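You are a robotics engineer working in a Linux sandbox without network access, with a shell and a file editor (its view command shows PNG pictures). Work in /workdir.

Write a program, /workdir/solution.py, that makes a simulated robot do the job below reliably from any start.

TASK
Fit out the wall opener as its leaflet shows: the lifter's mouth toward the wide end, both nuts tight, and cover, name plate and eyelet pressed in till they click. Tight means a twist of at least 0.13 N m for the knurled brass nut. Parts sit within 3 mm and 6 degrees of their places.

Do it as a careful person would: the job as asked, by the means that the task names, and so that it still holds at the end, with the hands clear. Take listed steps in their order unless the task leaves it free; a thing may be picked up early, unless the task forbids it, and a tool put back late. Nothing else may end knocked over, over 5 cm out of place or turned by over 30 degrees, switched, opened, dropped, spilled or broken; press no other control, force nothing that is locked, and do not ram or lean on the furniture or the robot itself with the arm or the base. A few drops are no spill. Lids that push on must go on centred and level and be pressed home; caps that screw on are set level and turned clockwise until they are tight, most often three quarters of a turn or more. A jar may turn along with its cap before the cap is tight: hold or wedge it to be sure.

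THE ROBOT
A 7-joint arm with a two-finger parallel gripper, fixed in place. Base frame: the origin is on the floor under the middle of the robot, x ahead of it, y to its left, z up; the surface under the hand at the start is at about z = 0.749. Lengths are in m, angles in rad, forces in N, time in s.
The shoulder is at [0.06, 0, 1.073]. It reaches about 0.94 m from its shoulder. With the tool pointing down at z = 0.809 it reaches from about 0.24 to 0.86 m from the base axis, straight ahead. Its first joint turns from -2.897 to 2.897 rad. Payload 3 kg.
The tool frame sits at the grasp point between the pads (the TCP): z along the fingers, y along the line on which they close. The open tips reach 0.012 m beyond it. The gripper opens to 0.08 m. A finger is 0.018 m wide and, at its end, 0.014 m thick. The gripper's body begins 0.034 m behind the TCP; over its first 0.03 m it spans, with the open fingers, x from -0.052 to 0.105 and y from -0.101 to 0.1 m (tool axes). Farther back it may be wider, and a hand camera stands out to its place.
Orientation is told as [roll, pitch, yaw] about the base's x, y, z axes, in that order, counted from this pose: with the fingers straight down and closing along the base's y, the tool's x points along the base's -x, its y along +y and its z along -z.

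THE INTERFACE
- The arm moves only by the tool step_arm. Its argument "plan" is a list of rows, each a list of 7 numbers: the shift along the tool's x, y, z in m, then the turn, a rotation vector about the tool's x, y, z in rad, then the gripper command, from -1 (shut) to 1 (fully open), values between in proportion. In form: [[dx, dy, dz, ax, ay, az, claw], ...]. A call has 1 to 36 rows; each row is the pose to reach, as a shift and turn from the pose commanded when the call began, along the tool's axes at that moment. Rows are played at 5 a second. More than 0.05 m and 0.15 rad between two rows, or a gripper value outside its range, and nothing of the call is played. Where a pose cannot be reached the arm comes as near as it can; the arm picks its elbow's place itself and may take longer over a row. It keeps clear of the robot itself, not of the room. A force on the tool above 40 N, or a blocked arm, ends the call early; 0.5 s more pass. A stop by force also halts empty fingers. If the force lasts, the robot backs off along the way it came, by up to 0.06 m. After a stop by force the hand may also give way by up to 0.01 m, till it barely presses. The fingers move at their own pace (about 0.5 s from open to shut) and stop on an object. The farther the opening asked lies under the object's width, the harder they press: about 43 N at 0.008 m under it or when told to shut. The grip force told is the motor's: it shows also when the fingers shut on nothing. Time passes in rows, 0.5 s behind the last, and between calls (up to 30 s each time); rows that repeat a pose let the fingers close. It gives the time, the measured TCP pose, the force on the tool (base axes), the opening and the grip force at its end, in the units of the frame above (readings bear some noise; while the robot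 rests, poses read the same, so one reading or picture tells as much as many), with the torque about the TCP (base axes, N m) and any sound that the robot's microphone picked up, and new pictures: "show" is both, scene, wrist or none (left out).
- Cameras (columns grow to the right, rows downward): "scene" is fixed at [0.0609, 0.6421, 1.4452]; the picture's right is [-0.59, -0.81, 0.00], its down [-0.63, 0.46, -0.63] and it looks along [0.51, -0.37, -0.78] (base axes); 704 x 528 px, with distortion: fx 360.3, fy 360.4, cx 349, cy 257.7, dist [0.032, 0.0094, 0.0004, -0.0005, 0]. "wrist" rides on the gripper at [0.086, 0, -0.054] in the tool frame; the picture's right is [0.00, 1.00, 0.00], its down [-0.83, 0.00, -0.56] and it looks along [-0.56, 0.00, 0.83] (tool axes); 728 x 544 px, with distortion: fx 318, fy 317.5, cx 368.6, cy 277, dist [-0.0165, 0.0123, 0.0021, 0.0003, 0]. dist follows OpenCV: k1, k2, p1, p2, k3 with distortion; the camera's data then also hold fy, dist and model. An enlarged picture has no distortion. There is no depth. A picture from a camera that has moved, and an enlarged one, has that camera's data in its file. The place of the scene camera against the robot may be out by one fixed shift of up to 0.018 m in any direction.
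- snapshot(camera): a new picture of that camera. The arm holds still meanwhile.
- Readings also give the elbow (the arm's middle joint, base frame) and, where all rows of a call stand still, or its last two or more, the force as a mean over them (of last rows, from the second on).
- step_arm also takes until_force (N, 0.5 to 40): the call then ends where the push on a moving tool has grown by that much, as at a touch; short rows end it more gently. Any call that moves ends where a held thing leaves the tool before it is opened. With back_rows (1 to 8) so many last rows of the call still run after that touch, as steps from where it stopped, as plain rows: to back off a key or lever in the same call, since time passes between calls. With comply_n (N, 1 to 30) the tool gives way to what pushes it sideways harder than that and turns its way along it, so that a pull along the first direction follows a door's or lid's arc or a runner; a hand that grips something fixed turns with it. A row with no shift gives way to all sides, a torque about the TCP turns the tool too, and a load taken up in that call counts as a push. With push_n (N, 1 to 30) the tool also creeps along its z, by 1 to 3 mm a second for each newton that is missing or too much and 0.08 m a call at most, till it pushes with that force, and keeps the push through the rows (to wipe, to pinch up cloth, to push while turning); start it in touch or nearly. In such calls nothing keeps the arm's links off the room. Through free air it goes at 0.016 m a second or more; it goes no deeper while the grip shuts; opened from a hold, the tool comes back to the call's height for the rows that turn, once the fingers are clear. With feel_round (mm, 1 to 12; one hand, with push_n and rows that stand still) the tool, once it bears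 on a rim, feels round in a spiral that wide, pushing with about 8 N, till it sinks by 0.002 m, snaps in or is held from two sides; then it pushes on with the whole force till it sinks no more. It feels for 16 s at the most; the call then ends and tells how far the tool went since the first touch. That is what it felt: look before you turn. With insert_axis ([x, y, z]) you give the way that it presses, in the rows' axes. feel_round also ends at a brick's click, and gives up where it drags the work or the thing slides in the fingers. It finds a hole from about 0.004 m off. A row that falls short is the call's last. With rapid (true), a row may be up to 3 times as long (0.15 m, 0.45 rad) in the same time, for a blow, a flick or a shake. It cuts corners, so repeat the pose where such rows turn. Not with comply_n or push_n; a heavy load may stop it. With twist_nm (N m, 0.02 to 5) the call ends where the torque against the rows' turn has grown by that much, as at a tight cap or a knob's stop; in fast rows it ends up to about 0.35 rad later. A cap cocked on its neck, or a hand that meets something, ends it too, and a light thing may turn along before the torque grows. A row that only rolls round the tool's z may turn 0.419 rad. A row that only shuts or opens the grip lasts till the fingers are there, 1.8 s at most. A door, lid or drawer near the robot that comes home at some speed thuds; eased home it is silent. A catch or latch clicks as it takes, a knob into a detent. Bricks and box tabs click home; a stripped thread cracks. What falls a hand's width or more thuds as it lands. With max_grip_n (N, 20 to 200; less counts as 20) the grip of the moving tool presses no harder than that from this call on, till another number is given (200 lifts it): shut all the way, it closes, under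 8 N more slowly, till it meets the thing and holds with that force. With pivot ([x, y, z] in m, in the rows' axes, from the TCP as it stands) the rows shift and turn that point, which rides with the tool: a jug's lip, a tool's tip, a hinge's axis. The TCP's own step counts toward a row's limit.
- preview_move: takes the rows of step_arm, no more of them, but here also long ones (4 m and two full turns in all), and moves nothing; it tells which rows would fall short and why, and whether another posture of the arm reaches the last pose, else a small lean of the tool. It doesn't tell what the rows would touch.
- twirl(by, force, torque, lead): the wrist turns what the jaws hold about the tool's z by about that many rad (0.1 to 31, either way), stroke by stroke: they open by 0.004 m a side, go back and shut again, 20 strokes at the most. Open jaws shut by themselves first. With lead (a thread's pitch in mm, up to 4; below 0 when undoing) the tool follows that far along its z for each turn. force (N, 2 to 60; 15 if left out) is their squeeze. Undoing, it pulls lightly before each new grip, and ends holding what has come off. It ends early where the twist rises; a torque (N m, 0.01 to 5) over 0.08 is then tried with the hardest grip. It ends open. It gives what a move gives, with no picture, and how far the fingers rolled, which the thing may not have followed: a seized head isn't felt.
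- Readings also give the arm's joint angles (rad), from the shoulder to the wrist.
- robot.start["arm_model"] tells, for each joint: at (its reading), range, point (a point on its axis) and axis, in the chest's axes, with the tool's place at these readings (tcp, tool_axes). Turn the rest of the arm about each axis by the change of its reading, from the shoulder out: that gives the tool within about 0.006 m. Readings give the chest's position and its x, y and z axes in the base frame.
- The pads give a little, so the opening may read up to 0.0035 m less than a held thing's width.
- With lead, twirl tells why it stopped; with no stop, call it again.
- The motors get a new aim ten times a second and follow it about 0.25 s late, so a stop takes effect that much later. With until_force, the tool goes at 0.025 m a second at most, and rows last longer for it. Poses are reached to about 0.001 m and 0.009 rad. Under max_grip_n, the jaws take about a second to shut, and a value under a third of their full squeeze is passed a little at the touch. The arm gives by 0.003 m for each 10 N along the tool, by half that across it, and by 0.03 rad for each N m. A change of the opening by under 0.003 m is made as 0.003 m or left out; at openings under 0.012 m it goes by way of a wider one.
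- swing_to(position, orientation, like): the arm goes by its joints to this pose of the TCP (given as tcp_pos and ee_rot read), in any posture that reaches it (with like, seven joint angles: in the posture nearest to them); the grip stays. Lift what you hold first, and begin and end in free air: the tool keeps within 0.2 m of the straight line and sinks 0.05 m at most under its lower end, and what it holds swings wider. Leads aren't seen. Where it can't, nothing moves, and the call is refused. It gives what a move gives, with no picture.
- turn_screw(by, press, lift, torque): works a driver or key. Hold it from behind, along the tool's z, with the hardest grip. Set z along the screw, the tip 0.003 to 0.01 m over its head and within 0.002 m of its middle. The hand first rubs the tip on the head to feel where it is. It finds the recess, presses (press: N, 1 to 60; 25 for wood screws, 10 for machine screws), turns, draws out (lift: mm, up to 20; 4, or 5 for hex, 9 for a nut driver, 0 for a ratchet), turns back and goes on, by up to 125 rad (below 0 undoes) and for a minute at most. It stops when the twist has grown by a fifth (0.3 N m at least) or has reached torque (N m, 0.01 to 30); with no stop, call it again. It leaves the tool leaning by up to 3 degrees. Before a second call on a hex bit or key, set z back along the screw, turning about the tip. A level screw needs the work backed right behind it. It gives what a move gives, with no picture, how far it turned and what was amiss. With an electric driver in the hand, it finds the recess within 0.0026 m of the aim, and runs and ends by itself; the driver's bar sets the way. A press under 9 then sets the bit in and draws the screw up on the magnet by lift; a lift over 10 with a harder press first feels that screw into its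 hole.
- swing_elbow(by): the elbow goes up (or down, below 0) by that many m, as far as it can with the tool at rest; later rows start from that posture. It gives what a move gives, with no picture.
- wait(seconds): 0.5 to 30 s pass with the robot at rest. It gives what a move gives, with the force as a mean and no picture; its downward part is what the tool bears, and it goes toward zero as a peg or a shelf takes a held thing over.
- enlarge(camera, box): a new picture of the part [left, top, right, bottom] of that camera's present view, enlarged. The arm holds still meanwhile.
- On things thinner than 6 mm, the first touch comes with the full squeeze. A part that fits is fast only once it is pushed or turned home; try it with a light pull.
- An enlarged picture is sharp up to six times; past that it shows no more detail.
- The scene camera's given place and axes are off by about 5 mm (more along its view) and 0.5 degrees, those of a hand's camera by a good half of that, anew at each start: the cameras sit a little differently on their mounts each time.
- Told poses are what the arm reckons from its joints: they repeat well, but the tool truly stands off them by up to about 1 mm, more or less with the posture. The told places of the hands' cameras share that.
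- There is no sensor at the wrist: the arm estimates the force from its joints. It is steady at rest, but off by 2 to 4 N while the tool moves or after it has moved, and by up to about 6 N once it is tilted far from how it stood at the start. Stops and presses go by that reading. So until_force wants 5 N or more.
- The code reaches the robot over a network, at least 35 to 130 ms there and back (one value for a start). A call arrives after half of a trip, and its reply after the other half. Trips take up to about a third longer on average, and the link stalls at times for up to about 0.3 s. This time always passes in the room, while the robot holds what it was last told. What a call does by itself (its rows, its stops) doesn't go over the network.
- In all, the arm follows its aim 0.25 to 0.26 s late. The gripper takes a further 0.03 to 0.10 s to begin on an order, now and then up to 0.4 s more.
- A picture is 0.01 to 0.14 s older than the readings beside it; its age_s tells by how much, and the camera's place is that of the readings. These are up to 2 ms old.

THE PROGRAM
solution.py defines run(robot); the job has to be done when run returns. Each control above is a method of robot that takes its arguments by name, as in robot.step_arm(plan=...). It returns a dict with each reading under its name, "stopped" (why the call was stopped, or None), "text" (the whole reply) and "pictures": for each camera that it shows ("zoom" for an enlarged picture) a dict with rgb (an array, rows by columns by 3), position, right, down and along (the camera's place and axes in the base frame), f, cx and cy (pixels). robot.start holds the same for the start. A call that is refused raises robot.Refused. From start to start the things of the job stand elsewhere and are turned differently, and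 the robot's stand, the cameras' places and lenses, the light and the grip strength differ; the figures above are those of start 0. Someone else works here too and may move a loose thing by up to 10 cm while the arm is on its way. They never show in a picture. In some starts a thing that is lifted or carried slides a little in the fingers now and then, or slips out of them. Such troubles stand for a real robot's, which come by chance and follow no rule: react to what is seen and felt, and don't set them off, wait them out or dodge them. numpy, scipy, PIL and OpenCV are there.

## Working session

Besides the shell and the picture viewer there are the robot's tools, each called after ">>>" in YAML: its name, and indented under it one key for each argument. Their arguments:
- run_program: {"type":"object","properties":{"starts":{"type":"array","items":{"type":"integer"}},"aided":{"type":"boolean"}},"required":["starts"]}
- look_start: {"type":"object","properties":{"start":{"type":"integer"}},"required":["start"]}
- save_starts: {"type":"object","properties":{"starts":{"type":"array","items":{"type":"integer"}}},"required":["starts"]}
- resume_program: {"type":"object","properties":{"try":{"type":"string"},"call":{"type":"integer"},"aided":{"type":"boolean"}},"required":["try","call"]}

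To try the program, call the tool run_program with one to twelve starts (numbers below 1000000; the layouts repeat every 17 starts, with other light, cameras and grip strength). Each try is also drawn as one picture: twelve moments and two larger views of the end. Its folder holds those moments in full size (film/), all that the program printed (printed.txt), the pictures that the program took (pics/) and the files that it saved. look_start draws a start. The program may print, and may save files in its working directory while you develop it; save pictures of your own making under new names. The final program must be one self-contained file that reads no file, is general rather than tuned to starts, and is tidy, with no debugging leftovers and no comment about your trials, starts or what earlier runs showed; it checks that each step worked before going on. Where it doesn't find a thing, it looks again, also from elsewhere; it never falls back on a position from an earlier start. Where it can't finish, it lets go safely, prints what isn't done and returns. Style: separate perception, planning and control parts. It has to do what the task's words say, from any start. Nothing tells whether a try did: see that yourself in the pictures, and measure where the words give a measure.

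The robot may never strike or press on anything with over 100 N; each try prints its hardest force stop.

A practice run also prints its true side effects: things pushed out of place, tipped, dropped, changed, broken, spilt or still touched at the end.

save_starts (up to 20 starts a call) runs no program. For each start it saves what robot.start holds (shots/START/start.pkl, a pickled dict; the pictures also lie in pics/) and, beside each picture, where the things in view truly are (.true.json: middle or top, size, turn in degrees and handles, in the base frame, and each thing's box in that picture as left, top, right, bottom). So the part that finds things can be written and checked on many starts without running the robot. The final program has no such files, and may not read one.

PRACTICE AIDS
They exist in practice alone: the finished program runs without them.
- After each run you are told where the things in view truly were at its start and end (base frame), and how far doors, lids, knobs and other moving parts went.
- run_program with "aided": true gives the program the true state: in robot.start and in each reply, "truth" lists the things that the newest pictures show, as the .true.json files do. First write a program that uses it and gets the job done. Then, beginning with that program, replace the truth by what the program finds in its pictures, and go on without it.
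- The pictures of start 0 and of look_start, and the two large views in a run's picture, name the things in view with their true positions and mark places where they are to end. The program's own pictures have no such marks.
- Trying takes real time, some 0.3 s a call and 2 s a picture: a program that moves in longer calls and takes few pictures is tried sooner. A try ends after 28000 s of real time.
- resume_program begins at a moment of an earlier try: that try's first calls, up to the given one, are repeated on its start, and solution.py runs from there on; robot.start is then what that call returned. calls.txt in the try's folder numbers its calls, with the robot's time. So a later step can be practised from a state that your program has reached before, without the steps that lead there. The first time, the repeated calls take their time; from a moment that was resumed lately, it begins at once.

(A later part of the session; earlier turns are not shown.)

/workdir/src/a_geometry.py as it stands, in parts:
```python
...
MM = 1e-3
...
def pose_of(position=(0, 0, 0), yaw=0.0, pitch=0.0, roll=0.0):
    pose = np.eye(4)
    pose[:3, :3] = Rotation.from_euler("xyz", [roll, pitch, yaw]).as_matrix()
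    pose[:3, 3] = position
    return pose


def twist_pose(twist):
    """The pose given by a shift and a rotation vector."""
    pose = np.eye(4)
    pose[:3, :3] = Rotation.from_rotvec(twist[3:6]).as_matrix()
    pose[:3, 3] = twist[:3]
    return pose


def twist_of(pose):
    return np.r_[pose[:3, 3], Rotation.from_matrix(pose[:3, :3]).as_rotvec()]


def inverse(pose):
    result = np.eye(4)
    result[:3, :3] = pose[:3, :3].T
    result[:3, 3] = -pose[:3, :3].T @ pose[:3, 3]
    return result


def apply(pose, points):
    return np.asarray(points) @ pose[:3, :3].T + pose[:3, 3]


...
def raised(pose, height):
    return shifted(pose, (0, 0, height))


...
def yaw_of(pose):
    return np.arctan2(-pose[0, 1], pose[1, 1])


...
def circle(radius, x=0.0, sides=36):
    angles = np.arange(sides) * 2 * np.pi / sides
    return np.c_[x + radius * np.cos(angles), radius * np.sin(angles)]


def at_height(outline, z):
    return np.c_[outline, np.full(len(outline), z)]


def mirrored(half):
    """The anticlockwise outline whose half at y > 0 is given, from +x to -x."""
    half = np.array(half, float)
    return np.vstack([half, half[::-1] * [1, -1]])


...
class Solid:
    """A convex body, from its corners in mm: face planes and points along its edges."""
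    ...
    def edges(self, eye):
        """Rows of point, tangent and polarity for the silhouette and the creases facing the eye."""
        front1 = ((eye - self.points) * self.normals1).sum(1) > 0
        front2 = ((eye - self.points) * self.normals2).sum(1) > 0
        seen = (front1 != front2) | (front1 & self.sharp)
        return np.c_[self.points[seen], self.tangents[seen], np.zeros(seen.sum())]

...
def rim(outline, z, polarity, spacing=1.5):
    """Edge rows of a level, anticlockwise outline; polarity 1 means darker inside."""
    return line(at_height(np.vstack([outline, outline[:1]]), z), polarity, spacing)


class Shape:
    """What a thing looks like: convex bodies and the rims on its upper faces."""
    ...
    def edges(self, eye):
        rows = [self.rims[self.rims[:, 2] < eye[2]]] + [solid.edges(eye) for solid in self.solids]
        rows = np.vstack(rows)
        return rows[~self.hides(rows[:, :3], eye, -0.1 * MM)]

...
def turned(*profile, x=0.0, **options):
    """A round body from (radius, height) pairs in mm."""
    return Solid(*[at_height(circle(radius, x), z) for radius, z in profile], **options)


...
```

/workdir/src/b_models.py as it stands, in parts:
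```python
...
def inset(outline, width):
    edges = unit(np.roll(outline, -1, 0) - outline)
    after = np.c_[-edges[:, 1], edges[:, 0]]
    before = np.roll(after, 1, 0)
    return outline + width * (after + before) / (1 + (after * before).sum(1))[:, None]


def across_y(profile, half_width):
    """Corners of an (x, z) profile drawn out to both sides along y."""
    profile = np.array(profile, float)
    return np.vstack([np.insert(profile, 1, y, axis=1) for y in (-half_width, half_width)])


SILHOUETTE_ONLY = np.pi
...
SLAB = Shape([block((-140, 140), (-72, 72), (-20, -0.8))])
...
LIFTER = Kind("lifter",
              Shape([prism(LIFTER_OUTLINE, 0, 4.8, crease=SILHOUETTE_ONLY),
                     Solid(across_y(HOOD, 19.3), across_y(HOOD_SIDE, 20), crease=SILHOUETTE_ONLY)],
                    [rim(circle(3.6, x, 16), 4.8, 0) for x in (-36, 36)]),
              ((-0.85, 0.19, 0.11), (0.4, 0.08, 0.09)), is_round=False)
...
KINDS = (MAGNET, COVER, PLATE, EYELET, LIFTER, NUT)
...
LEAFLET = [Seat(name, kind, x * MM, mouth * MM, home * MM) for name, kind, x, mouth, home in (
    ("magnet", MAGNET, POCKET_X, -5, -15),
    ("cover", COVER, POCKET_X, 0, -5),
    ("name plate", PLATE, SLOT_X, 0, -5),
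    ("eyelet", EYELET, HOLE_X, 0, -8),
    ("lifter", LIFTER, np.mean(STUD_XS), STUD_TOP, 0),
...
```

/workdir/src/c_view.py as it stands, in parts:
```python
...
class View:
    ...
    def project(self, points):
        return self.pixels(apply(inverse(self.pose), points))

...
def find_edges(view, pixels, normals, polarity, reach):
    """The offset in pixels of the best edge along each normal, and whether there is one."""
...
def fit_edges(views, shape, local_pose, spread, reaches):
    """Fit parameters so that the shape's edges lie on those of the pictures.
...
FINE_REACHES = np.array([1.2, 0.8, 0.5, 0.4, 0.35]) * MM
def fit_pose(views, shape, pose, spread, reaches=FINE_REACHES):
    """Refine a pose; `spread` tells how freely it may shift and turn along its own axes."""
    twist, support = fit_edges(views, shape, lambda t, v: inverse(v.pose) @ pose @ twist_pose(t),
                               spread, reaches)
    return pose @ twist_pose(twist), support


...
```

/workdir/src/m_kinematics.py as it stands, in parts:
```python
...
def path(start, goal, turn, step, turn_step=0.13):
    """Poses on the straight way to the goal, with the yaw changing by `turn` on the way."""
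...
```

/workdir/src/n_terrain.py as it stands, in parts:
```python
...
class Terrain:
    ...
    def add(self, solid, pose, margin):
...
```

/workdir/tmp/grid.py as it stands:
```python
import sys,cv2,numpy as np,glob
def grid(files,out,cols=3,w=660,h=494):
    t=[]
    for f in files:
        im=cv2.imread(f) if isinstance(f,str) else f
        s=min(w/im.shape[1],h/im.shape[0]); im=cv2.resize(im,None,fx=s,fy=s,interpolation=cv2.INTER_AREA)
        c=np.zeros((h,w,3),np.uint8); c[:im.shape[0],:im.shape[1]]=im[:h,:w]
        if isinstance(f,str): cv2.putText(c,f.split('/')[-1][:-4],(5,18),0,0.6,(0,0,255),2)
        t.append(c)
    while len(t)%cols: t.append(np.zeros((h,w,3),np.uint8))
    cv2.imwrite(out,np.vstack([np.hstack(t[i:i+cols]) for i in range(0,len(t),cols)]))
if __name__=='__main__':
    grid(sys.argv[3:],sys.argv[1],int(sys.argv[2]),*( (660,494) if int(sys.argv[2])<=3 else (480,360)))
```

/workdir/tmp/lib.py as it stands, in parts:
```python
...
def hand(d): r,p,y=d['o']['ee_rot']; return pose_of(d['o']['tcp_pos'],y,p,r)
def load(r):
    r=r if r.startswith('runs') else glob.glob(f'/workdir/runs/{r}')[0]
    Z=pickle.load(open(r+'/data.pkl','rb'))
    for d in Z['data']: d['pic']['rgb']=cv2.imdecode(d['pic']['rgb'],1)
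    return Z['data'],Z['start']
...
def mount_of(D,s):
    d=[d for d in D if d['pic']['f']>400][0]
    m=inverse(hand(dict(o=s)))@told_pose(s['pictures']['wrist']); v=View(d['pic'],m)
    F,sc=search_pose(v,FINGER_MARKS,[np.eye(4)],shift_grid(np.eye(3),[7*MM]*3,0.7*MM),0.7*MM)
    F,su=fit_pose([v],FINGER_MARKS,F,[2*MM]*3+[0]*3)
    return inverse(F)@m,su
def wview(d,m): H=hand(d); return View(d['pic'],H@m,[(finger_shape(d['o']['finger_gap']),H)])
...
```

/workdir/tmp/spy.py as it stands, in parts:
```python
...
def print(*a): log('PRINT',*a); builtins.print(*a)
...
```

```bash
cd /workdir && cat tmp/spy.py tmp/lib.py tmp/brief.sh; ls; ls tries 2>/dev/null | tail -30; df -h . | tail -1
```

```text
import pickle, builtins, time as _time
_LOG=open('log.txt','w')
def log(*a): builtins.print(*a,file=_LOG,flush=True)
def keep(tag,**k): SPY.data[-1].setdefault('kept',{})[tag]=k
def print(*a): log('PRINT',*a); builtins.print(*a)
_KNOWN={'stopped','text','clock','tcp_pos','ee_rot','contact_force','mean force','ft_torque','finger_gap','grip_force','joint angles','elbow','chest position','chest axes','pictures','truth',"joints allow a turn about the tool's z of"}
class Spy:
    def __init__(s,robot):
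        s._r=robot; s.start=robot.start; s.Refused=robot.Refused; s.n=0; s.last={k:v for k,v in robot.start.items() if k!='pictures'}; s.data=[]; s.truth=robot.start.get('truth')
    def __getattr__(s,name):
        f=getattr(s._r,name)
        def call(**k):
            try: o=f(**k)
            except s._r.Refused as e: log('   REFUSED',name,e); raise
            s.n+=1
            if o.get('truth'): s.truth=o['truth']
            if name in('snapshot','enlarge'):
                p=dict(list(o['pictures'].values())[0]); p['rgb']=cv2.imencode('.png',p['rgb'])[1]
                s.data.append(dict(n=s.n,cam=k['camera'],pic=p,o=s.last,truth=o.get('truth'))); log('   #%d'%s.n,name,k.get('camera'),k.get('box',''),'pic',len(s.data)-1)
            elif 'tcp_pos' in o:
                s.last={k:v for k,v in o.items() if k!='pictures'}
                log('   #%d'%s.n,name[:5],len(k.get('plan',[])),{a:b for a,b in k.items() if a not in('plan','position','orientation','like')} or '',o['clock'],o['tcp_pos'],np.round(np.array(o['ee_rot'])/DEG,1),'F',np.round(o.get('mean force',o['contact_force']),1),'Tz',o['ft_torque'][2],o['finger_gap'],o['grip_force'],np.round(o['joint angles'],1) if name!='step_arm' or len(k['plan'])>7 else '',(o['stopped'] or '')[:90],{a:str(b)[:60] for a,b in o.items() if a not in _KNOWN and not a.startswith('stopped')} or '')
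            return o
        return call
_run=run
def run(robot):
    global SPY
    SPY=Spy(robot); t=_time.process_time()
    try: _run(SPY)
    finally: pickle.dump(dict(data=SPY.data,start=robot.start),open('data.pkl','wb')); log('cpu',_time.process_time()-t)
import sys,glob,pickle,json,os; sys.path.insert(0,'/workdir/tmp')
for _f in sorted(glob.glob('/workdir/src/[a-y]_*.py')): exec(compile(open(_f).read(),_f,'exec'))
from grid import grid
def keep(*a,**k): pass
def log(*a): pass
def draw(v,shape,pose,col=(0,0,255),im=None):
    im=v.rgb[...,::-1].copy() if im is None else im
    rows,px,n,s=v.edges(shape,inverse(v.pose)@pose)
    for p in px: cv2.circle(im,tuple(np.round(p*16).astype(int)),20,col,-1,cv2.LINE_AA,4)
    return im
np.set_printoptions(suppress=True,linewidth=170)
def hand(d): r,p,y=d['o']['ee_rot']; return pose_of(d['o']['tcp_pos'],y,p,r)
def load(r):
    r=r if r.startswith('runs') else glob.glob(f'/workdir/runs/{r}')[0]
    Z=pickle.load(open(r+'/data.pkl','rb'))
    for d in Z['data']: d['pic']['rgb']=cv2.imdecode(d['pic']['rgb'],1)
    return Z['data'],Z['start']
NAMES={'pot magnet':'magnet','walnut magnet cover':'cover','green name plate':'name plate','brass hanging eyelet':'eyelet','hooded iron lifter':'lifter','knurled brass nut':'nut'}
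def mount_of(D,s):
    d=[d for d in D if d['pic']['f']>400][0]
    m=inverse(hand(dict(o=s)))@told_pose(s['pictures']['wrist']); v=View(d['pic'],m)
    F,sc=search_pose(v,FINGER_MARKS,[np.eye(4)],shift_grid(np.eye(3),[7*MM]*3,0.7*MM),0.7*MM)
    F,su=fit_pose([v],FINGER_MARKS,F,[2*MM]*3+[0]*3)
    return inverse(F)@m,su
def wview(d,m): H=hand(d); return View(d['pic'],H@m,[(finger_shape(d['o']['finger_gap']),H)])
def truth_plaque(D):
    t=[t for d in D for t in d['truth'] or [] if t['name']=='opener plaque'][0]; return pose_of((*t['centre'][:2],0.7688),t['yaw']*DEG)
#!/bin/bash
# compact view of a run's log
for r in "$@"; do echo "== $r"; grep -h '^PLAN\|^depth\|^felt\|^pressed\|^seated\|^strokes\|^PRINT\|^cpu\|REFUSED' /workdir/runs/$r/log.txt | sed -E 's/Grip\(width=([0-9.]+).*yaw=([-0-9.]{1,4})[0-9]*, x=([-0-9.]+), y=([-0-9.]+).*play=([0-9.]+).*\)\)/w\1 yaw\2 x\3 y\4 p\5/' | awk '/^strokes/{n=NF; s=$1" "$2" "$3" n="(n-3)" "; for(i=4;i<=n;i++) if($i ~ /\*/) s=s" "(i-3)":"$i; else if(i==4) s=s" "$i; print s; next}{print}' | tr '\n' ';' | sed 's/PLAN/\nPLAN/g; s/  */ /g; s/\[ /[/g'; echo; done
__pycache__
build.sh
pics
runs
shots
solution.py
src
start0
tmp
/dev/vda        252G  2.5G   79G   4% /
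```

```bash
cd /workdir && ls runs | tail -30 | tr '\n' ' ' && cat > tmp/t30.py <<'EOF'
exec(open('/workdir/tmp/lib.py').read())
D,s=load('020_start0')
seen=set()
for d in D:
    for t in d['truth'] or []:
        if t['name'] not in seen:
            seen.add(t['name']); print({k:v for k,v in t.items() if k!='box'})
for d in D:
    print(d['n'],round(d['pic']['f']),list(d.get('kept',{})), [ (k, v.get('kind',v.get('seat'))) for k,v in d.get('kept',{}).items()])
EOF
python tmp/t30.py
```

```text
006_start1 007_start0 007_start8 008_start0 009_start0 010_start0 011_start0 012_start0 013_start0 014_start17 014_start18 014_start20 014_start21 014_start25 014_start29 014_start32 015_start0 016_start0 016_start12 016_start2 016_start5 017_start5 018_start2 019_start12 020_start0 020_start13 020_start2 020_start3 020_start6 020_start7 {'name': 'pot magnet', 'centre': [0.297, 0.403, 0.745], 'size': [0.025, 0.025, 0.01], 'yaw': 110.0, 'tilt': 0, 'foot_top_z': [0.74, 0.75]}
{'name': 'hooded iron lifter', 'centre': [0.342, 0.674, 0.752], 'size': [0.096, 0.042, 0.024], 'yaw': -149.0, 'tilt': 0, 'foot_top_z': [0.74, 0.764]}
{'name': 'walnut magnet cover', 'centre': [0.305, 0.309, 0.748], 'size': [0.04, 0.04, 0.016], 'yaw': -168.0, 'tilt': 0, 'foot_top_z': [0.74, 0.756]}
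{'name': 'green name plate', 'centre': [0.412, 0.479, 0.747], 'size': [0.026, 0.06, 0.014], 'yaw': -25.0, 'tilt': 0, 'foot_top_z': [0.74, 0.754]}
{'name': 'brass hanging eyelet', 'centre': [0.355, 0.505, 0.748], 'size': [0.024, 0.024, 0.016], 'yaw': 86.0, 'tilt': 0, 'foot_top_z': [0.74, 0.756]}
{'name': 'knurled brass nut', 'centre': [0.372, 0.36, 0.748], 'size': [0.021, 0.02, 0.017], 'yaw': -114.0, 'tilt': 0, 'foot_top_z': [0.74, 0.757]}
{'name': 'caddy end panel', 'centre': [0.385, 0.205, 0.808], 'size': [0.176, 0.009, 0.127], 'yaw': 0.0, 'tilt': 0, 'foot_top_z': [0.745, 0.872]}
{'name': 'caddy cross divider', 'centre': [0.565, 0.205, 0.779], 'size': [0.131, 0.006, 0.069], 'yaw': 0.0, 'tilt': 0, 'foot_top_z': [0.745, 0.814]}
{'name': 'pine slat', 'centre': [0.45, 0.115, 0.758], 'size': [0.012, 0.228, 0.026], 'yaw': -90.0, 'tilt': 0, 'foot_top_z': [0.745, 0.771]}
{'name': 'opener plaque', 'centre': [0.53, 0.46, 0.766], 'size': [0.28, 0.146, 0.032], 'yaw': -90.0, 'tilt': 0, 'foot_top_z': [0.75, 0.782]}
{'name': 'walnut slat', 'centre': [0.45, 0.003, 0.758], 'size': [0.012, 0.228, 0.026], 'yaw': -90.0, 'tilt': 0, 'foot_top_z': [0.745, 0.771]}
{'name': 'leaflet', 'centre': [0.792, 0.459, 0.873], 'size': [0.42, 0.193, 0.265], 'yaw': -88.0, 'tilt': 0, 'foot_top_z': [0.74, 1.005]}
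{'name': 'blue fixings pack', 'centre': [0.335, 0.78, 0.755], 'size': [0.045, 0.07, 0.03], 'yaw': -95.0, 'tilt': 0, 'foot_top_z': [0.74, 0.77]}
{'name': 'cherry pocket opener', 'centre': [0.435, 0.825, 0.749], 'size': [0.128, 0.049, 0.019], 'yaw': -87.0, 'tilt': 0, 'foot_top_z': [0.74, 0.759]}
{'name': 'shipping label', 'centre': [0.555, 0.84, 0.815], 'size': [0.076, 0.114, 0.0], 'yaw': -90.0, 'tilt': 0, 'foot_top_z': [0.814, 0.816]}
{'name': 'round balm tin', 'centre': [0.335, 0.865, 0.754], 'size': [0.054, 0.054, 0.028], 'yaw': -90.0, 'tilt': 0, 'foot_top_z': [0.74, 0.768]}
{'name': 'label feeder', 'centre': [0.581, 0.84, 0.777], 'size': [0.12, 0.118, 0.075], 'yaw': -90.0, 'tilt': 0, 'foot_top_z': [0.74, 0.815]}
{'name': 'brown carton right bottom flap', 'centre': [0.36, 1.01, 0.744], 'handles': [[0.33, 1.034, 0.744]], 'moves': 'turns', 'axis': [0.0, 1.0, -0.03], 'pivot': [0.398, 1.01, 0.744], 'now': -0.0, 'shut_open': [90.0, 0.0]}
{'name': 'brown carton right wall', 'centre': [0.44, 1.01, 0.744], 'moves': 'turns', 'axis': [-1.0, 0.0, 0.0], 'pivot': [0.44, 1.085, 0.743], 'now': 2.0, 'shut_open': [90.0, 0.0]}
{'name': 'brown carton back bottom flap', 'centre': [0.356, 1.045, 0.751], 'handles': [[0.326, 1.009, 0.751]], 'moves': 'turns', 'axis': [0.0, -1.0, 0.0], 'pivot': [0.394, 1.045, 0.751], 'now': 0.0, 'shut_open': [90.0, 0.0]}
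2 442 [] []
3 318 [] []
5 318 [] []
7 318 [] []
9 318 [] []
11 318 [] []
13 318 [] []
15 318 [] []
17 318 [] []
19 318 [] []
21 318 [] []
22 1894 ['confirm'] [('confirm', 'magnet')]
26 1124 ['confirm'] [('confirm', 'magnet')]
31 545 ['held'] [('held', 'magnet')]
36 640 ['seated'] [('seated', 'magnet')]
40 318 [] []
41 1891 ['confirm'] [('confirm', 'cover')]
45 904 ['confirm'] [('confirm', 'cover')]
50 552 ['held'] [('held', 'cover')]
55 602 ['seated'] [('seated', 'cover')]
59 318 [] []
60 1910 ['confirm'] [('confirm', 'name plate')]
64 647 ['confirm'] [('confirm', 'name plate')]
69 509 ['held'] [('held', 'name plate')]
75 569 ['seated'] [('seated', 'name plate')]
79 318 [] []
80 1891 ['confirm'] [('confirm', 'eyelet')]
84 1147 ['confirm'] [('confirm', 'eyelet')]
89 560 ['held'] [('held', 'eyelet')]
97 602 ['seated'] [('seated', 'eyelet')]
101 318 [] []
102 1639 ['confirm'] [('confirm', 'lifter')]
106 509 ['confirm'] [('confirm', 'lifter')]
111 482 ['held'] [('held', 'lifter')]
117 474 ['seated'] [('seated', 'lifter')]
121 318 [] []
122 1894 ['confirm'] [('confirm', 'nut')]
126 1196 ['confirm'] [('confirm', 'nut')]
131 551 ['held'] [('held', 'nut')]
136 540 ['held'] [('held', 'nut')]
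146 638 ['seated'] [('seated', 'first nut')]
149 318 [] []
150 1910 ['confirm'] [('confirm', 'nut')]
154 1187 ['confirm'] [('confirm', 'nut')]
159 549 ['held'] [('held', 'nut')]
166 619 ['seated'] [('seated', 'first nut')]
171 602 ['seated'] [('seated', 'first nut')]
260 602 ['seated'] [('seated', 'first nut')]
264 318 [] []
265 1893 ['confirm'] [('confirm', 'nut')]
269 1191 ['confirm'] [('confirm', 'nut')]
274 549 ['held'] [('held', 'nut')]
281 617 ['seated'] [('seated', 'second nut')]
286 598 ['seated'] [('seated', 'second nut')]
365 604 ['seated'] [('seated', 'second nut')]
369 318 [] []
```

```bash
cd /workdir && cat > tmp/t31.py <<'EOF'
exec(open('/workdir/tmp/lib.py').read())
import collections
K={k.name:k for k in KINDS}; S={s.name:s for s in LEAFLET}
res=collections.defaultdict(list)
def sfit(v,kind,pose,spread):
    def P(t):
        sc=np.diag([1+t[6],1+(t[6] if kind.is_round else t[7]),1+t[8],1]); return pose@twist_pose(t[:6])@sc
    t,su=fit_edges([v],kind.shape,lambda t,v: inverse(v.pose)@P(t),spread,np.r_[2*MM,1.5*MM,FINE_REACHES,FINE_REACHES[-1]])
    return t,su
for r in sorted(glob.glob('/workdir/runs/020_*')):
    D,s=load('runs/'+os.path.basename(r)); m,su=mount_of(D,s)
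    for d in D:
        for tag,k in d.get('kept',{}).items():
            v=wview(d,m); H=hand(d)
            if tag=='confirm' and d['pic']['f']<1400 and k['score']>0.3:
                kind=K[k['kind']]; pose=k['pose']
                if kind.is_round: pose=pose_of(pose[:3,3],yaw_of(H))
                t,su=sfit(v,kind,pose,[2*MM,2*MM,0,0,0,0 if kind.is_round else .02,.03,.03,.06])
            elif tag=='held':
                kind=K[k['kind']]; pose=k['firm'][0]
                if k['slid'][1]>k['firm'][1]+0.25 and abs(twist_of(inverse(k['slid'][0])@pose)[2])>3*MM: continue
                pose=k['expected']
                if kind.is_round: pose=pose_of(pose[:3,3],yaw_of(H))
                t,su=sfit(v,kind,pose,[2*MM,2*MM,0,0,0,0 if kind.is_round else .02,.03,.03,.06])
            elif tag=='seated' and k['score']>0.3:
                seat=S[k['seat']]; kind=seat.kind; pl=k['plaque']
                v.blockers.append((SLAB,raised(pl,min(seat.mouth,0))))
                pose=seat.pose(pl,k['pose'][2,3]-pl[2,3])
                t,su=sfit(v,kind,pose,[0.01*MM,0.01*MM,2*MM,0,0,0,.03,.03,.0]); t[2]+=k['pose'][2,3]-pl[2,3]
            else: continue
            res[kind.name,tag].append(np.r_[t[:3]*1e3,t[6:]*100,su])
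for key in sorted(res):
    a=np.array(res[key]); print(key,len(a),'median',np.median(a,0).round(2),'sd',a.std(0).round(2))
    if key[1]=='seated': print('    z',a[:,2].round(1))
EOF
python tmp/t31.py
```

```text
('cover', 'confirm') 5 median [ 0.05 -0.01  0.    0.1   0.   -4.3   0.97] sd [0.22 0.04 0.   0.39 0.   0.49 0.03]
('cover', 'held') 5 median [ 0.39  0.01  0.    0.48  0.   -4.71  0.97] sd [0.46 0.09 0.   0.44 0.   0.95 0.01]
('cover', 'seated') 5 median [ 0.    0.   -5.69  0.94  0.    0.    0.96] sd [0.   0.   0.19 0.28 0.   0.   0.02]
    z [-5.7 -5.4 -5.9 -5.7 -5.5]
('eyelet', 'confirm') 5 median [ 0.02 -0.    0.    0.07  0.    0.07  0.98] sd [0.17 0.03 0.   0.72 0.   0.78 0.01]
('eyelet', 'held') 6 median [-0.22  0.01  0.   -0.25  0.   -0.07  0.97] sd [0.56 0.12 0.   1.35 0.   1.49 0.12]
('eyelet', 'seated') 5 median [ 0.    0.   -7.51  0.37  0.    0.    0.93] sd [0.   0.   0.21 0.43 0.   0.   0.14]
    z [-8.  -7.5 -7.5 -7.8 -7.4]
('lifter', 'confirm') 11 median [ 0.07 -0.55  0.    0.98  0.39  2.23  0.97] sd [0.1  0.26 0.   0.26 0.2  0.85 0.05]
('lifter', 'held') 4 median [-0.3   0.05  0.    1.97  1.23  2.61  0.85] sd [0.34 0.08 0.   0.92 0.84 3.06 0.06]
('lifter', 'seated') 4 median [-0.   -0.    1.55 -0.19  0.37  0.    0.65] sd [0.   0.   0.77 1.2  2.23 0.   0.13]
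    z [1.3 1.  1.8 3. ]
('magnet', 'confirm') 14 median [ 0.26 -0.    0.    0.4   0.   -2.82  0.94] sd [0.14 0.03 0.   0.65 0.   0.69 0.02]
('magnet', 'held') 5 median [ 0.27  0.02  0.    0.64  0.   -2.63  0.96] sd [0.72 0.11 0.   1.09 0.   1.71 0.02]
('magnet', 'seated') 5 median [  0.     0.   -15.19   1.73   0.     0.     0.44] sd [0.   0.   0.47 0.8  0.   0.   0.28]
    z [-15.2 -15.  -15.3 -15.6 -14.2]
('name plate', 'confirm') 5 median [-0.02  0.    0.    0.56  0.27  0.11  0.8 ] sd [0.08 0.2  0.   0.31 0.23 0.78 0.04]
('name plate', 'held') 5 median [-0.05  0.18  0.    0.34  0.44 -0.07  0.72] sd [0.45 0.3  0.   0.59 0.37 1.17 0.07]
('name plate', 'seated') 5 median [-0.    0.   -4.89  1.44 -0.05  0.    0.55] sd [0.   0.   0.33 1.68 0.83 0.   0.06]
    z [-4.5 -5.  -5.2 -4.9 -4.3]
('nut', 'confirm') 12 median [ 0.02  0.02  0.   -0.72  0.   -0.65  0.79] sd [0.17 0.14 0.   1.45 0.   0.96 0.05]
('nut', 'held') 11 median [-0.38  0.    0.   -1.4   0.    2.46  0.88] sd [0.63 0.13 0.   1.38 0.   1.5  0.05]
('nut', 'seated') 27 median [-0.    0.   11.87  0.98  0.    0.    0.79] sd [0.   0.   2.76 1.4  0.   0.   0.09]
    z [12.2 12.5  6.5 12.4 12.1  6.6 12.3 12.   6.3 12.4 11.9  6.6 11.7 11.9  6.  12.2 11.7  6.2 12.9 13.1  6.9  7.2  7.9  7.6 13.  12.6  6.7]
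```

```bash
cd /workdir && cat > tmp/t32.py <<'EOF'
exec(open('/workdir/tmp/lib.py').read())
ims=[]
for r in ['020_start0','020_start13','020_start7']:
    D,s=load(r); m,su=mount_of(D,s); n=0
    for d in D:
        for tag,k in d.get('kept',{}).items():
            if k.get('kind',k.get('seat'))!='lifter' or d['pic']['f']>1400: continue
            if r=='020_start13' and n>=1: continue
            if r=='020_start7' and tag=='held': continue
            n+=1
            v=wview(d,m); pose=k['firm'][0] if tag=='held' else k['pose']
            c=v.project(apply(pose,LIFTER.corners)); lo=np.maximum(c.min(0)-15,0).astype(int); hi=(c.max(0)+15).astype(int)
            im=cv2.convertScaleAbs(v.rgb[...,::-1],alpha=1.7)
            im=cv2.resize(im,None,fx=2,fy=2,interpolation=cv2.INTER_CUBIC)
            rows,px,nn,ss=v.edges(LIFTER.shape,inverse(v.pose)@pose)
            for p in px: cv2.circle(im,tuple(np.round((p*2+.5)*16).astype(int)),20,(0,0,255),-1,cv2.LINE_AA,4)
            ims.append(im[2*lo[1]:2*hi[1],2*lo[0]:2*hi[0]])
grid(ims,'/workdir/tmp/o.png',2,800,520)
print(len(ims))
EOF
python tmp/t32.py; cat tmp/grid.py
```

```text
6
import sys,cv2,numpy as np,glob
def grid(files,out,cols=3,w=660,h=494):
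    t=[]
    for f in files:
        im=cv2.imread(f) if isinstance(f,str) else f
        s=min(w/im.shape[1],h/im.shape[0]); im=cv2.resize(im,None,fx=s,fy=s,interpolation=cv2.INTER_AREA)
        c=np.zeros((h,w,3),np.uint8); c[:im.shape[0],:im.shape[1]]=im[:h,:w]
        if isinstance(f,str): cv2.putText(c,f.split('/')[-1][:-4],(5,18),0,0.6,(0,0,255),2)
        t.append(c)
    while len(t)%cols: t.append(np.zeros((h,w,3),np.uint8))
    cv2.imwrite(out,np.vstack([np.hstack(t[i:i+cols]) for i in range(0,len(t),cols)]))
if __name__=='__main__':
    grid(sys.argv[3:],sys.argv[1],int(sys.argv[2]),*( (660,494) if int(sys.argv[2])<=3 else (480,360)))
```

View /workdir/tmp/o.png

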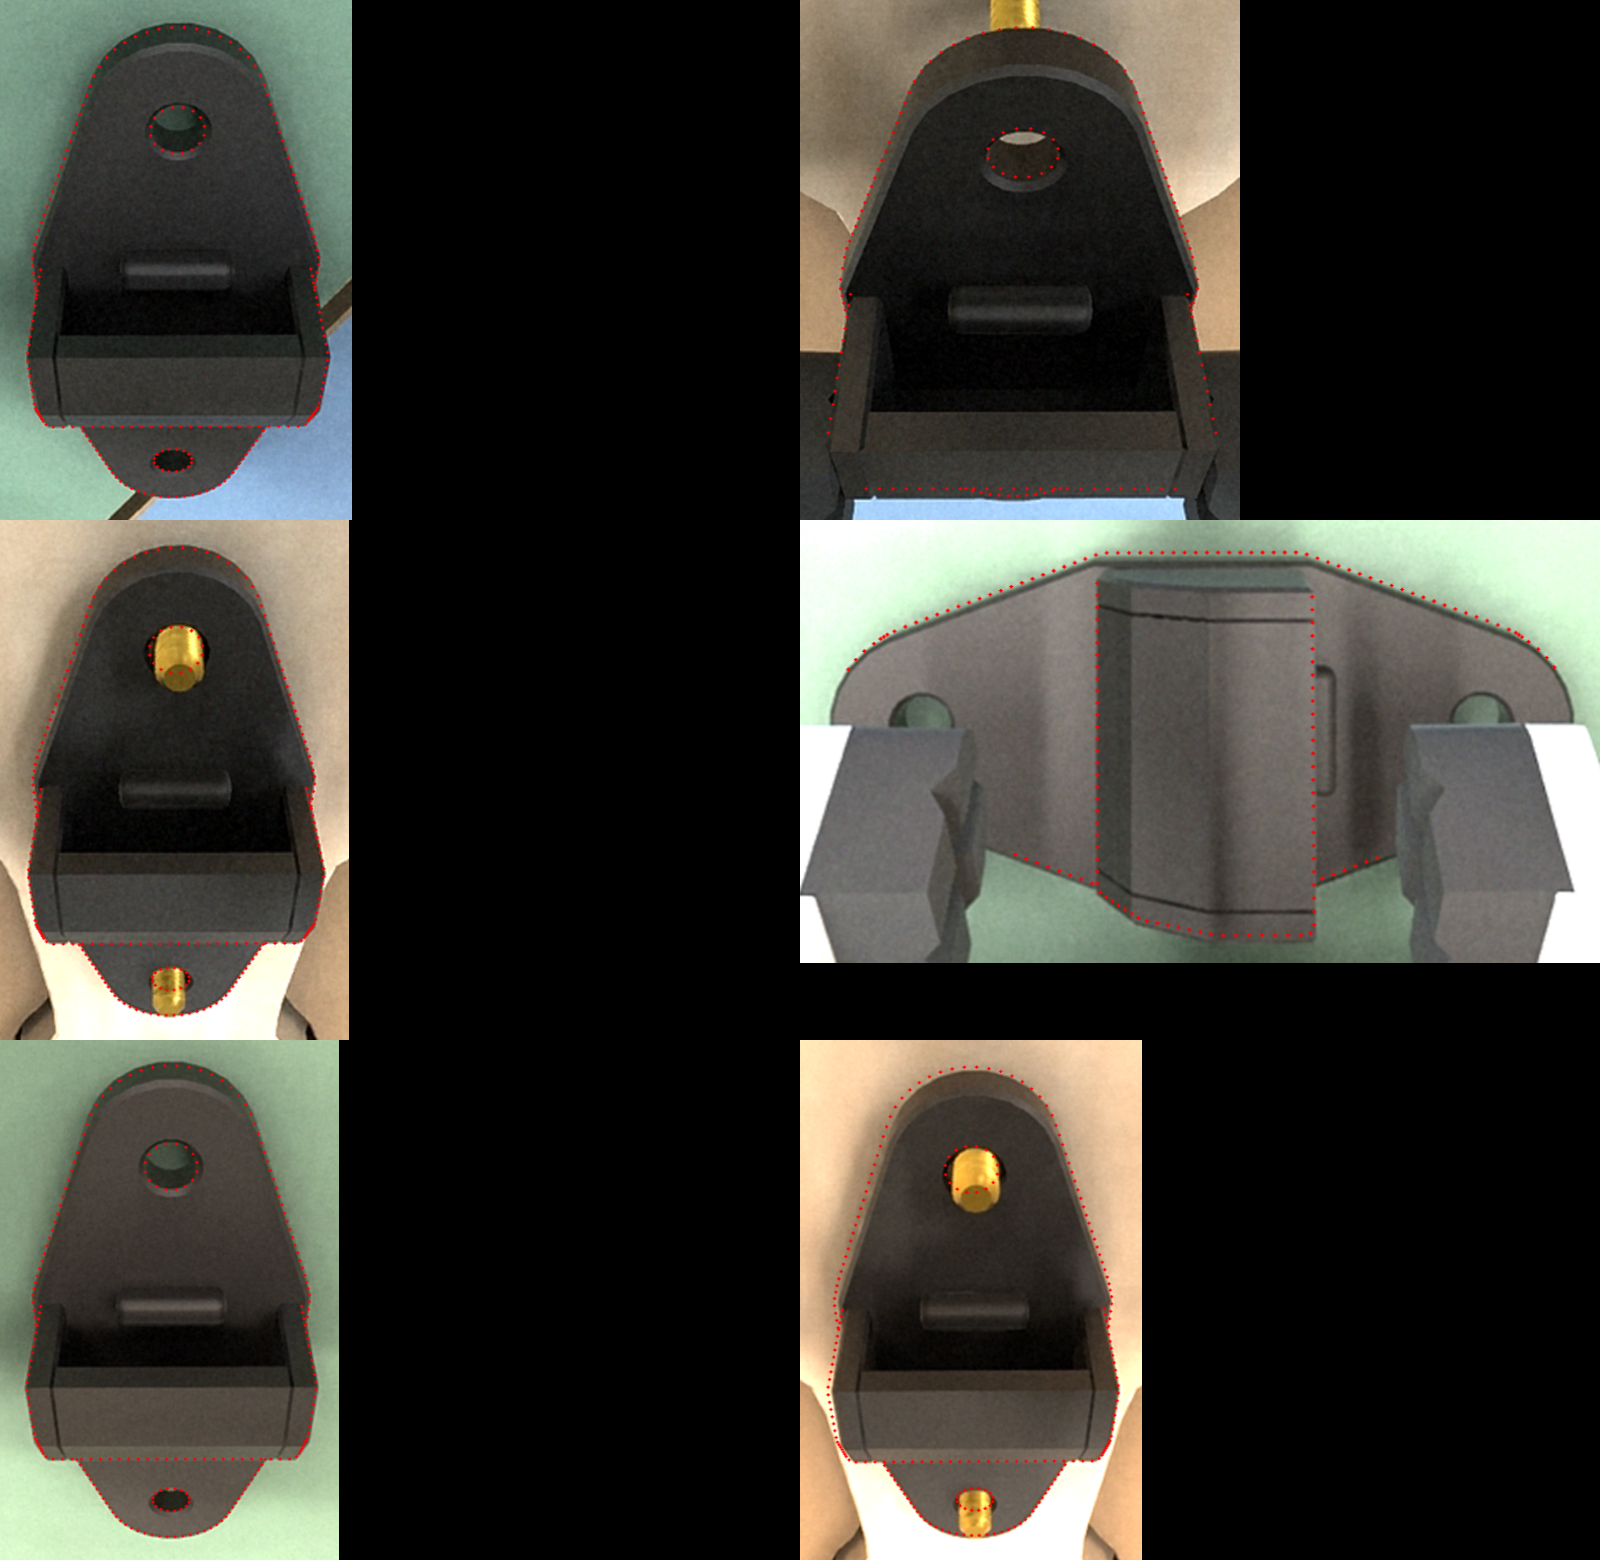

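```bash
cd /workdir && cat > tmp/t33.py <<'EOF'
exec(open('/workdir/tmp/lib.py').read())
name=sys.argv[1]
def lifter(p):
    c=np.vstack([circle(p['er'],p['ex'],24),circle(p['er'],-p['ex'],24),mirrored([(p['bx'],p['by']),(-p['bx'],p['by'])])]); o=c[ConvexHull(c).vertices]
    hood=[(p['f'],3),(p['f'],p['top']),(p['x1'],p['top']),(p['x2'],p['z2']),(p['b'],p['z3']),(p['b'],3)]
    return Shape([Solid(at_height(inset(o,p['ch']),0),at_height(o,p['ch']),at_height(o,p['t']-p['ch']),at_height(inset(o,p['ch']),p['t']),crease=SILHOUETTE_ONLY),Solid(across_y(hood,p['w']),crease=SILHOUETTE_ONLY)],[rim(circle(p['hr'],x,16),p['hz'],0) for x in(-36,36)])
def nut(p): return Shape([turned((p['r0'],0),(p['r'],p['z1']),(p['r'],p['z2']),(p['r3'],p['z3']),(3,17))])
def cover(p): return Shape([turned((p['r0'],0),(p['r'],1),(p['r'],p['z1']),(p['r2'],p['z2']),(p['r3'],p['z3']),crease=SILHOUETTE_ONLY)])
def magnet(p): return Shape([turned((p['r0'],0),(p['r'],1.1),(p['r'],p['z1']),(p['r2'],p['z2']))])
build,P={'lifter':(lifter,dict(er=12.1,ex=36.1,bx=13.5,by=21.2,f=13,top=24,x1=1.9,x2=-7.4,z2=19.4,b=-12.9,z3=11.4,w=20,t=5,ch=.5,hr=3.6,hz=4.6)),
 'nut':(nut,dict(r0=9.5,r=10.25,z1=3,z2=15.2,r3=7,z3=16.3)),'cover':(cover,dict(r0=19,r=19.95,z1=13.4,r2=19.3,z2=14.7,r3=18,z3=15.3)),
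 'magnet':(magnet,dict(r0=11.4,r=12.55,z1=8.6,r2=11.4,z2=9.75))}[name]
items=[]
for r in sorted(glob.glob('/workdir/runs/020_*')):
    D,s=load('runs/'+os.path.basename(r)); m,su=mount_of(D,s); n=0
    for d in D:
        for tag,k in d.get('kept',{}).items():
            if k.get('kind')!=name or d['pic']['f']>1400: continue
            if tag=='confirm':
                n+=1
                if n>2: continue
                pose=k['pose']
            else:
                if abs(twist_of(inverse(k['slid'][0])@k['firm'][0])[2])>3*MM: continue
                pose=k['firm'][0]
            items.append([wview(d,m),pose,tag])
def score(p,refit=True):
    sh=build(p); tot=[]
    for it in items:
        v,pose,tag=it
        pose,su=fit_pose([v],sh,pose,[2*MM,2*MM,.15*MM,0,0,.02 if name=='lifter' else 0],np.array([.8,.5,.4])*MM)
        rows,px,nn,size=v.edges(sh,inverse(v.pose)@pose)
        off,found=find_edges(v,px,nn,rows[:,6],max(2,round(.8*MM/np.median(size))))
        tot.append((np.exp(-(off*size/(.25*MM))**2)*found).mean())
    return np.mean(tot)
best=score(P); print(len(items),round(best,3),flush=True)
for step in (.4,.25,.15):
    for k in P:
        for sg in (1,-1):
            moved=False
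            while True:
                Q=dict(P); Q[k]=round(P[k]+sg*step,2)
                if Q.get('ch',1)<=0.05: break
                try: sc=score(Q)
                except Exception: break
                if sc>best+0.001: best,P,moved=sc,Q,True
                else: break
            if moved: break
    print(name,round(best,3),P,flush=True)
EOF
(python tmp/t33.py lifter &  (python tmp/t33.py nut; python tmp/t33.py cover; python tmp/t33.py magnet); wait) 2>&1
```

```text
10 0.613
19 0.652
nut 0.661 {'r0': 9.5, 'r': 10.25, 'z1': 2.6, 'z2': 15.2, 'r3': 7.4, 'z3': 16.7}
lifter 0.724 {'er': 12.5, 'ex': 36.1, 'bx': 13.9, 'by': 21.2, 'f': 13, 'top': 24, 'x1': 1.9, 'x2': -7.0, 'z2': 19.4, 'b': -13.3, 'z3': 9.4, 'w': 20, 't': 5, 'ch': 0.5, 'hr': 3.6, 'hz': 4.6}
nut 0.689 {'r0': 9.5, 'r': 10.5, 'z1': 3.35, 'z2': 15.45, 'r3': 8.15, 'z3': 16.7}
nut 0.699 {'r0': 9.35, 'r': 10.35, 'z1': 3.2, 'z2': 15.45, 'r3': 8.15, 'z3': 16.7}
lifter 0.724 {'er': 12.5, 'ex': 36.1, 'bx': 13.9, 'by': 21.2, 'f': 13, 'top': 24, 'x1': 1.9, 'x2': -7.0, 'z2': 19.4, 'b': -13.3, 'z3': 9.4, 'w': 20, 't': 5, 'ch': 0.5, 'hr': 3.6, 'hz': 4.6}
10 0.819
lifter 0.726 {'er': 12.5, 'ex': 36.1, 'bx': 13.9, 'by': 21.2, 'f': 13, 'top': 24, 'x1': 2.05, 'x2': -7.0, 'z2': 19.4, 'b': -13.3, 'z3': 9.4, 'w': 20, 't': 5, 'ch': 0.5, 'hr': 3.6, 'hz': 4.6}
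cover 0.871 {'r0': 19, 'r': 19.95, 'z1': 13.4, 'r2': 19.3, 'z2': 14.7, 'r3': 18.8, 'z3': 15.3}
cover 0.878 {'r0': 19, 'r': 19.95, 'z1': 13.65, 'r2': 19.3, 'z2': 14.7, 'r3': 18.8, 'z3': 15.3}
cover 0.887 {'r0': 19, 'r': 19.95, 'z1': 13.65, 'r2': 19.45, 'z2': 14.7, 'r3': 18.8, 'z3': 15.3}
13 0.772
magnet 0.772 {'r0': 11.4, 'r': 12.55, 'z1': 8.6, 'r2': 11.4, 'z2': 9.75}
magnet 0.78 {'r0': 11.65, 'r': 12.55, 'z1': 8.6, 'r2': 11.4, 'z2': 9.75}
magnet 0.789 {'r0': 11.5, 'r': 12.4, 'z1': 8.6, 'r2': 11.4, 'z2': 9.75}
```

```bash
cd /workdir && for r in 020_start0 020_start2 020_start6 020_start7; do echo == $r; grep "twist_nm\|^strokes" runs/$r/log.txt | awk '/^strokes/{print ""; next}{for(i=1;i<=NF;i++) if($i=="Tz"){printf "%s%s ", $(i+1), ($0 ~ /torque/ ? "*" : ""); g=$(i+3)}} END{print "grip",g}'; done; grep -n "twist_nm" runs/020_start2/log.txt | sed -n '28,42p' | cut -c1-260
```

```text
== 020_start0
0.08 -0.03 0.08 -0.03 0.0 -0.04 0.05 0.05* -0.12 0.06* 0.13* -0.05 0.09* 0.02 0.08 -0.11 0.06 0.17* -0.01 0.01* -0.03 -0.07 -0.13 0.08 -0.05 0.1 0.01 0.03 0.24* 0.03 -0.03 0.0 0.16 0.08 0.01 0.0 0.11 -0.32* 0.09* -0.09* 
-0.19* -0.03* 0.02 -0.02 -0.02 -0.01 0.03 -0.01 -0.07 0.02* 0.01 -0.06 0.07 -0.04* -0.06 -0.16 -0.08 0.03 -0.16 0.15 -0.02 0.11 -0.08 0.02 -0.17 -0.14 -0.03 -0.02 -0.15 0.07* -0.02 0.18* 0.06 -0.19 -0.04* -0.04* -0.1* 
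0.0* -0.04* grip 42.8
== 020_start2
0.06 -0.03 0.05* -0.06* 0.0 -0.08 -0.12 -0.03 0.03* -0.05 0.05* 0.04* -0.04 -0.04 -0.02 -0.06 -0.07 -0.09* -0.08 -0.03 -0.05* -0.09 -0.04* -0.02 0.05 -0.01* -0.05 0.0* -0.04* -0.08 -0.11 -0.08 0.0 -0.04 -0.02 0.06 -0.04 0.02 0.14* 0.17 -0.05* -0.03* 0.01* 
0.15 0.06* 0.03* -0.05 0.05 0.02 -0.02 -0.01 0.04 -0.11 -0.02 -0.05 0.02 0.08* 0.09 -0.03 -0.05 0.13* -0.09 0.12* -0.06 -0.02 -0.02 -0.03 0.05 0.01 -0.15 -0.02 0.04* 0.02 -0.14 -0.07 -0.08* -0.06 -0.04 -0.03* -0.15* 0.1* 
0.18 0.2 grip 22.5
== 020_start6
0.23 0.09 0.04 0.25* 0.16 0.15 0.14 0.0 0.13 0.1 -0.03 0.07 0.11 0.08 0.09 0.08 0.05 0.09 0.12 0.18 0.11 0.14 0.09 0.27* 0.18 0.08 0.07 0.11 -0.02 0.12 0.2 0.04 0.07 0.08 0.06 -0.01* 0.08* 0.04* 
0.31 0.28 0.15 -0.02 0.05 0.12* 0.2 0.11 -0.02 0.16 0.09 0.14 0.02 0.08 0.08 0.12 0.1 0.04 -0.05 0.11* 0.07 0.08 0.06 -0.01 0.1 0.12 0.13 0.16 0.06 0.14 0.12 0.05 0.22 -0.01* 0.15* 0.22* 
0.22 0.27 grip 21.5
== 020_start7
-0.02 -0.2* -0.06 -0.12 -0.09 -0.15* -0.07 -0.09 0.07 -0.08* -0.15 -0.1 -0.29 -0.1 -0.08 -0.08 -0.05* -0.12 -0.05 0.01 -0.11* -0.08 -0.06 -0.02 0.05* -0.11 0.09 -0.08* -0.04* -0.03 -0.02 -0.07 -0.08 0.14* -0.06 -0.07 -0.21 -0.18 -0.18* -0.05* -0.2* 
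-0.16 0.11 0.2* 0.14* -0.27* 0.1* -0.02* -0.05* -0.04* -0.02 0.12* 0.07* -0.07* 
-0.14* 0.12* -0.08 -0.25 0.0 -0.12 -0.12* -0.05 -0.16 -0.14 -0.13 0.0 -0.12 -0.2 -0.1 -0.14* -0.12 -0.15 -0.18 -0.14 -0.18 -0.19 -0.03 -0.1 -0.15 -0.12 -0.03 -0.12 -0.09 -0.08 -0.14 -0.24 -0.01 -0.08* -0.07 -0.02 0.01* -0.11* -0.11* 
-0.05 -0.09 grip 24.1
298:   #219 step_ 8 {'twist_nm': 0.16} 457.5 [0.5292, 0.4611, 0.7966] [-0.2  0.1 75.5] F [-0.3  0.9  2.3] Tz 0.0 0.0201 21.8 [ 0.8  0.7  0.   1.8 -0.   0.7 -0.5] stopped in row 7: the torque grew by the amount asked; the commanded pose is now the measu 
300:   #221 step_ 8 {'twist_nm': 0.16} 462.2 [0.5297, 0.4615, 0.797] [-0.2  0.  98.1] F [0.  3.2 0.1] Tz -0.04 0.0196 21.8 [ 0.7  0.7  0.1  1.8 -0.1  0.7 -0.9] stopped in row 5: the torque grew by the amount asked; the commanded pose is now the measu 
302:   #223 step_ 8 {'twist_nm': 0.16} 467.6 [0.5298, 0.4611, 0.7967] [ 0.  -0.3 58. ] F [4.5 1.3 1.9] Tz -0.08 0.0202 21.8 [ 0.8  0.7 -0.   1.8  0.   0.7 -0.2]  
304:   #225 step_ 8 {'twist_nm': 0.16} 473.5 [0.5296, 0.4617, 0.7963] [ 0.  -0.2 58. ] F [ 2.8 -0.1  0.8] Tz -0.11 0.0201 22.3 [ 0.8  0.7 -0.   1.8  0.   0.7 -0.2]  
306:   #227 step_ 8 {'twist_nm': 0.16} 480.2 [0.5297, 0.4619, 0.7961] [ 0.1  0.1 57.9] F [3.  1.  3.1] Tz -0.08 0.0196 21.9 [ 0.8  0.7 -0.   1.8  0.   0.7 -0.3]  
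308:   #229 step_ 8 {'twist_nm': 0.16} 486.2 [0.5297, 0.4616, 0.7959] [-0.1 -0.1 57.7] F [3.9 0.9 0.3] Tz 0.0 0.0201 21.6 [ 0.8  0.7 -0.   1.8  0.   0.7 -0.2]  
310:   #231 step_ 8 {'twist_nm': 0.16} 492.1 [0.5293, 0.4614, 0.7956] [ 0.   0.1 58. ] F [ 1.4 -1.2  0.1] Tz -0.04 0.0202 21.4 [ 0.8  0.7 -0.   1.8  0.   0.7 -0.2]  
312:   #233 step_ 8 {'twist_nm': 0.16} 497.9 [0.5295, 0.4617, 0.7955] [ 0.  -0.3 58. ] F [ 2.1  2.4 -0.2] Tz -0.02 0.0197 22.2 [ 0.8  0.7 -0.   1.8  0.   0.7 -0.2]  
314:   #235 step_ 8 {'twist_nm': 0.16} 503.8 [0.5294, 0.4616, 0.7951] [-0.2  0.1 57.9] F [ 4.9  2.1 -1.7] Tz 0.06 0.0196 21.9 [ 0.8  0.7 -0.   1.8  0.   0.7 -0.2]  
316:   #237 step_ 8 {'twist_nm': 0.16} 509.7 [0.5294, 0.4615, 0.7954] [-0.1 -0.1 57.8] F [3.3 0.3 0.6] Tz -0.04 0.0201 21.9 [ 0.8  0.7 -0.   1.8  0.   0.7 -0.3]  
318:   #239 step_ 8 {'twist_nm': 0.16} 515.6 [0.5293, 0.4613, 0.7947] [-0.1  0.1 57.8] F [1.9 0.3 0.4] Tz 0.02 0.0201 21.5 [ 0.8  0.7 -0.   1.8  0.   0.7 -0.3]  
320:   #241 step_ 8 {'twist_nm': 0.16} 520.9 [0.5289, 0.4613, 0.7942] [ 0.   0.  87.9] F [-0.6  0.2  0.8] Tz 0.14 0.0196 21.8 [ 0.7  0.7  0.1  1.8 -0.1  0.7 -0.7] stopped in row 5: the torque grew by the amount asked; the commanded pose is now the measu 
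322:   #243 step_ 8 {'twist_nm': 0.16} 526.3 [0.5295, 0.4616, 0.795] [-0.2 -0.1 58.2] F [-1.3  0.9  0.7] Tz 0.17 0.0196 22.3 [ 0.8  0.7  0.   1.8 -0.   0.7 -0.2]  
324:   #245 step_ 8 {'twist_nm': 0.16} 531.5 [0.5292, 0.461, 0.7951] [-0.1  0.2 97.4] F [-0.1  0.8  1.8] Tz -0.05 0.0201 21.9 [ 0.7  0.7  0.1  1.8 -0.1  0.7 -0.8] stopped in row 5: the torque grew by the amount asked; the commanded pose is now the measu 
326:   #247 step_ 8 {'twist_nm': 0.16} 535.8 [0.5291, 0.462, 0.7946] [ 0.2 -0.2 95.5] F [-0.9  0.7  1.1] Tz -0.03 0.0197 22.0 [ 0.6  0.7  0.1  1.8 -0.1  0.7 -0.8] stopped in row 5: the torque grew by the amount asked; the commanded pose is now the measu 
```

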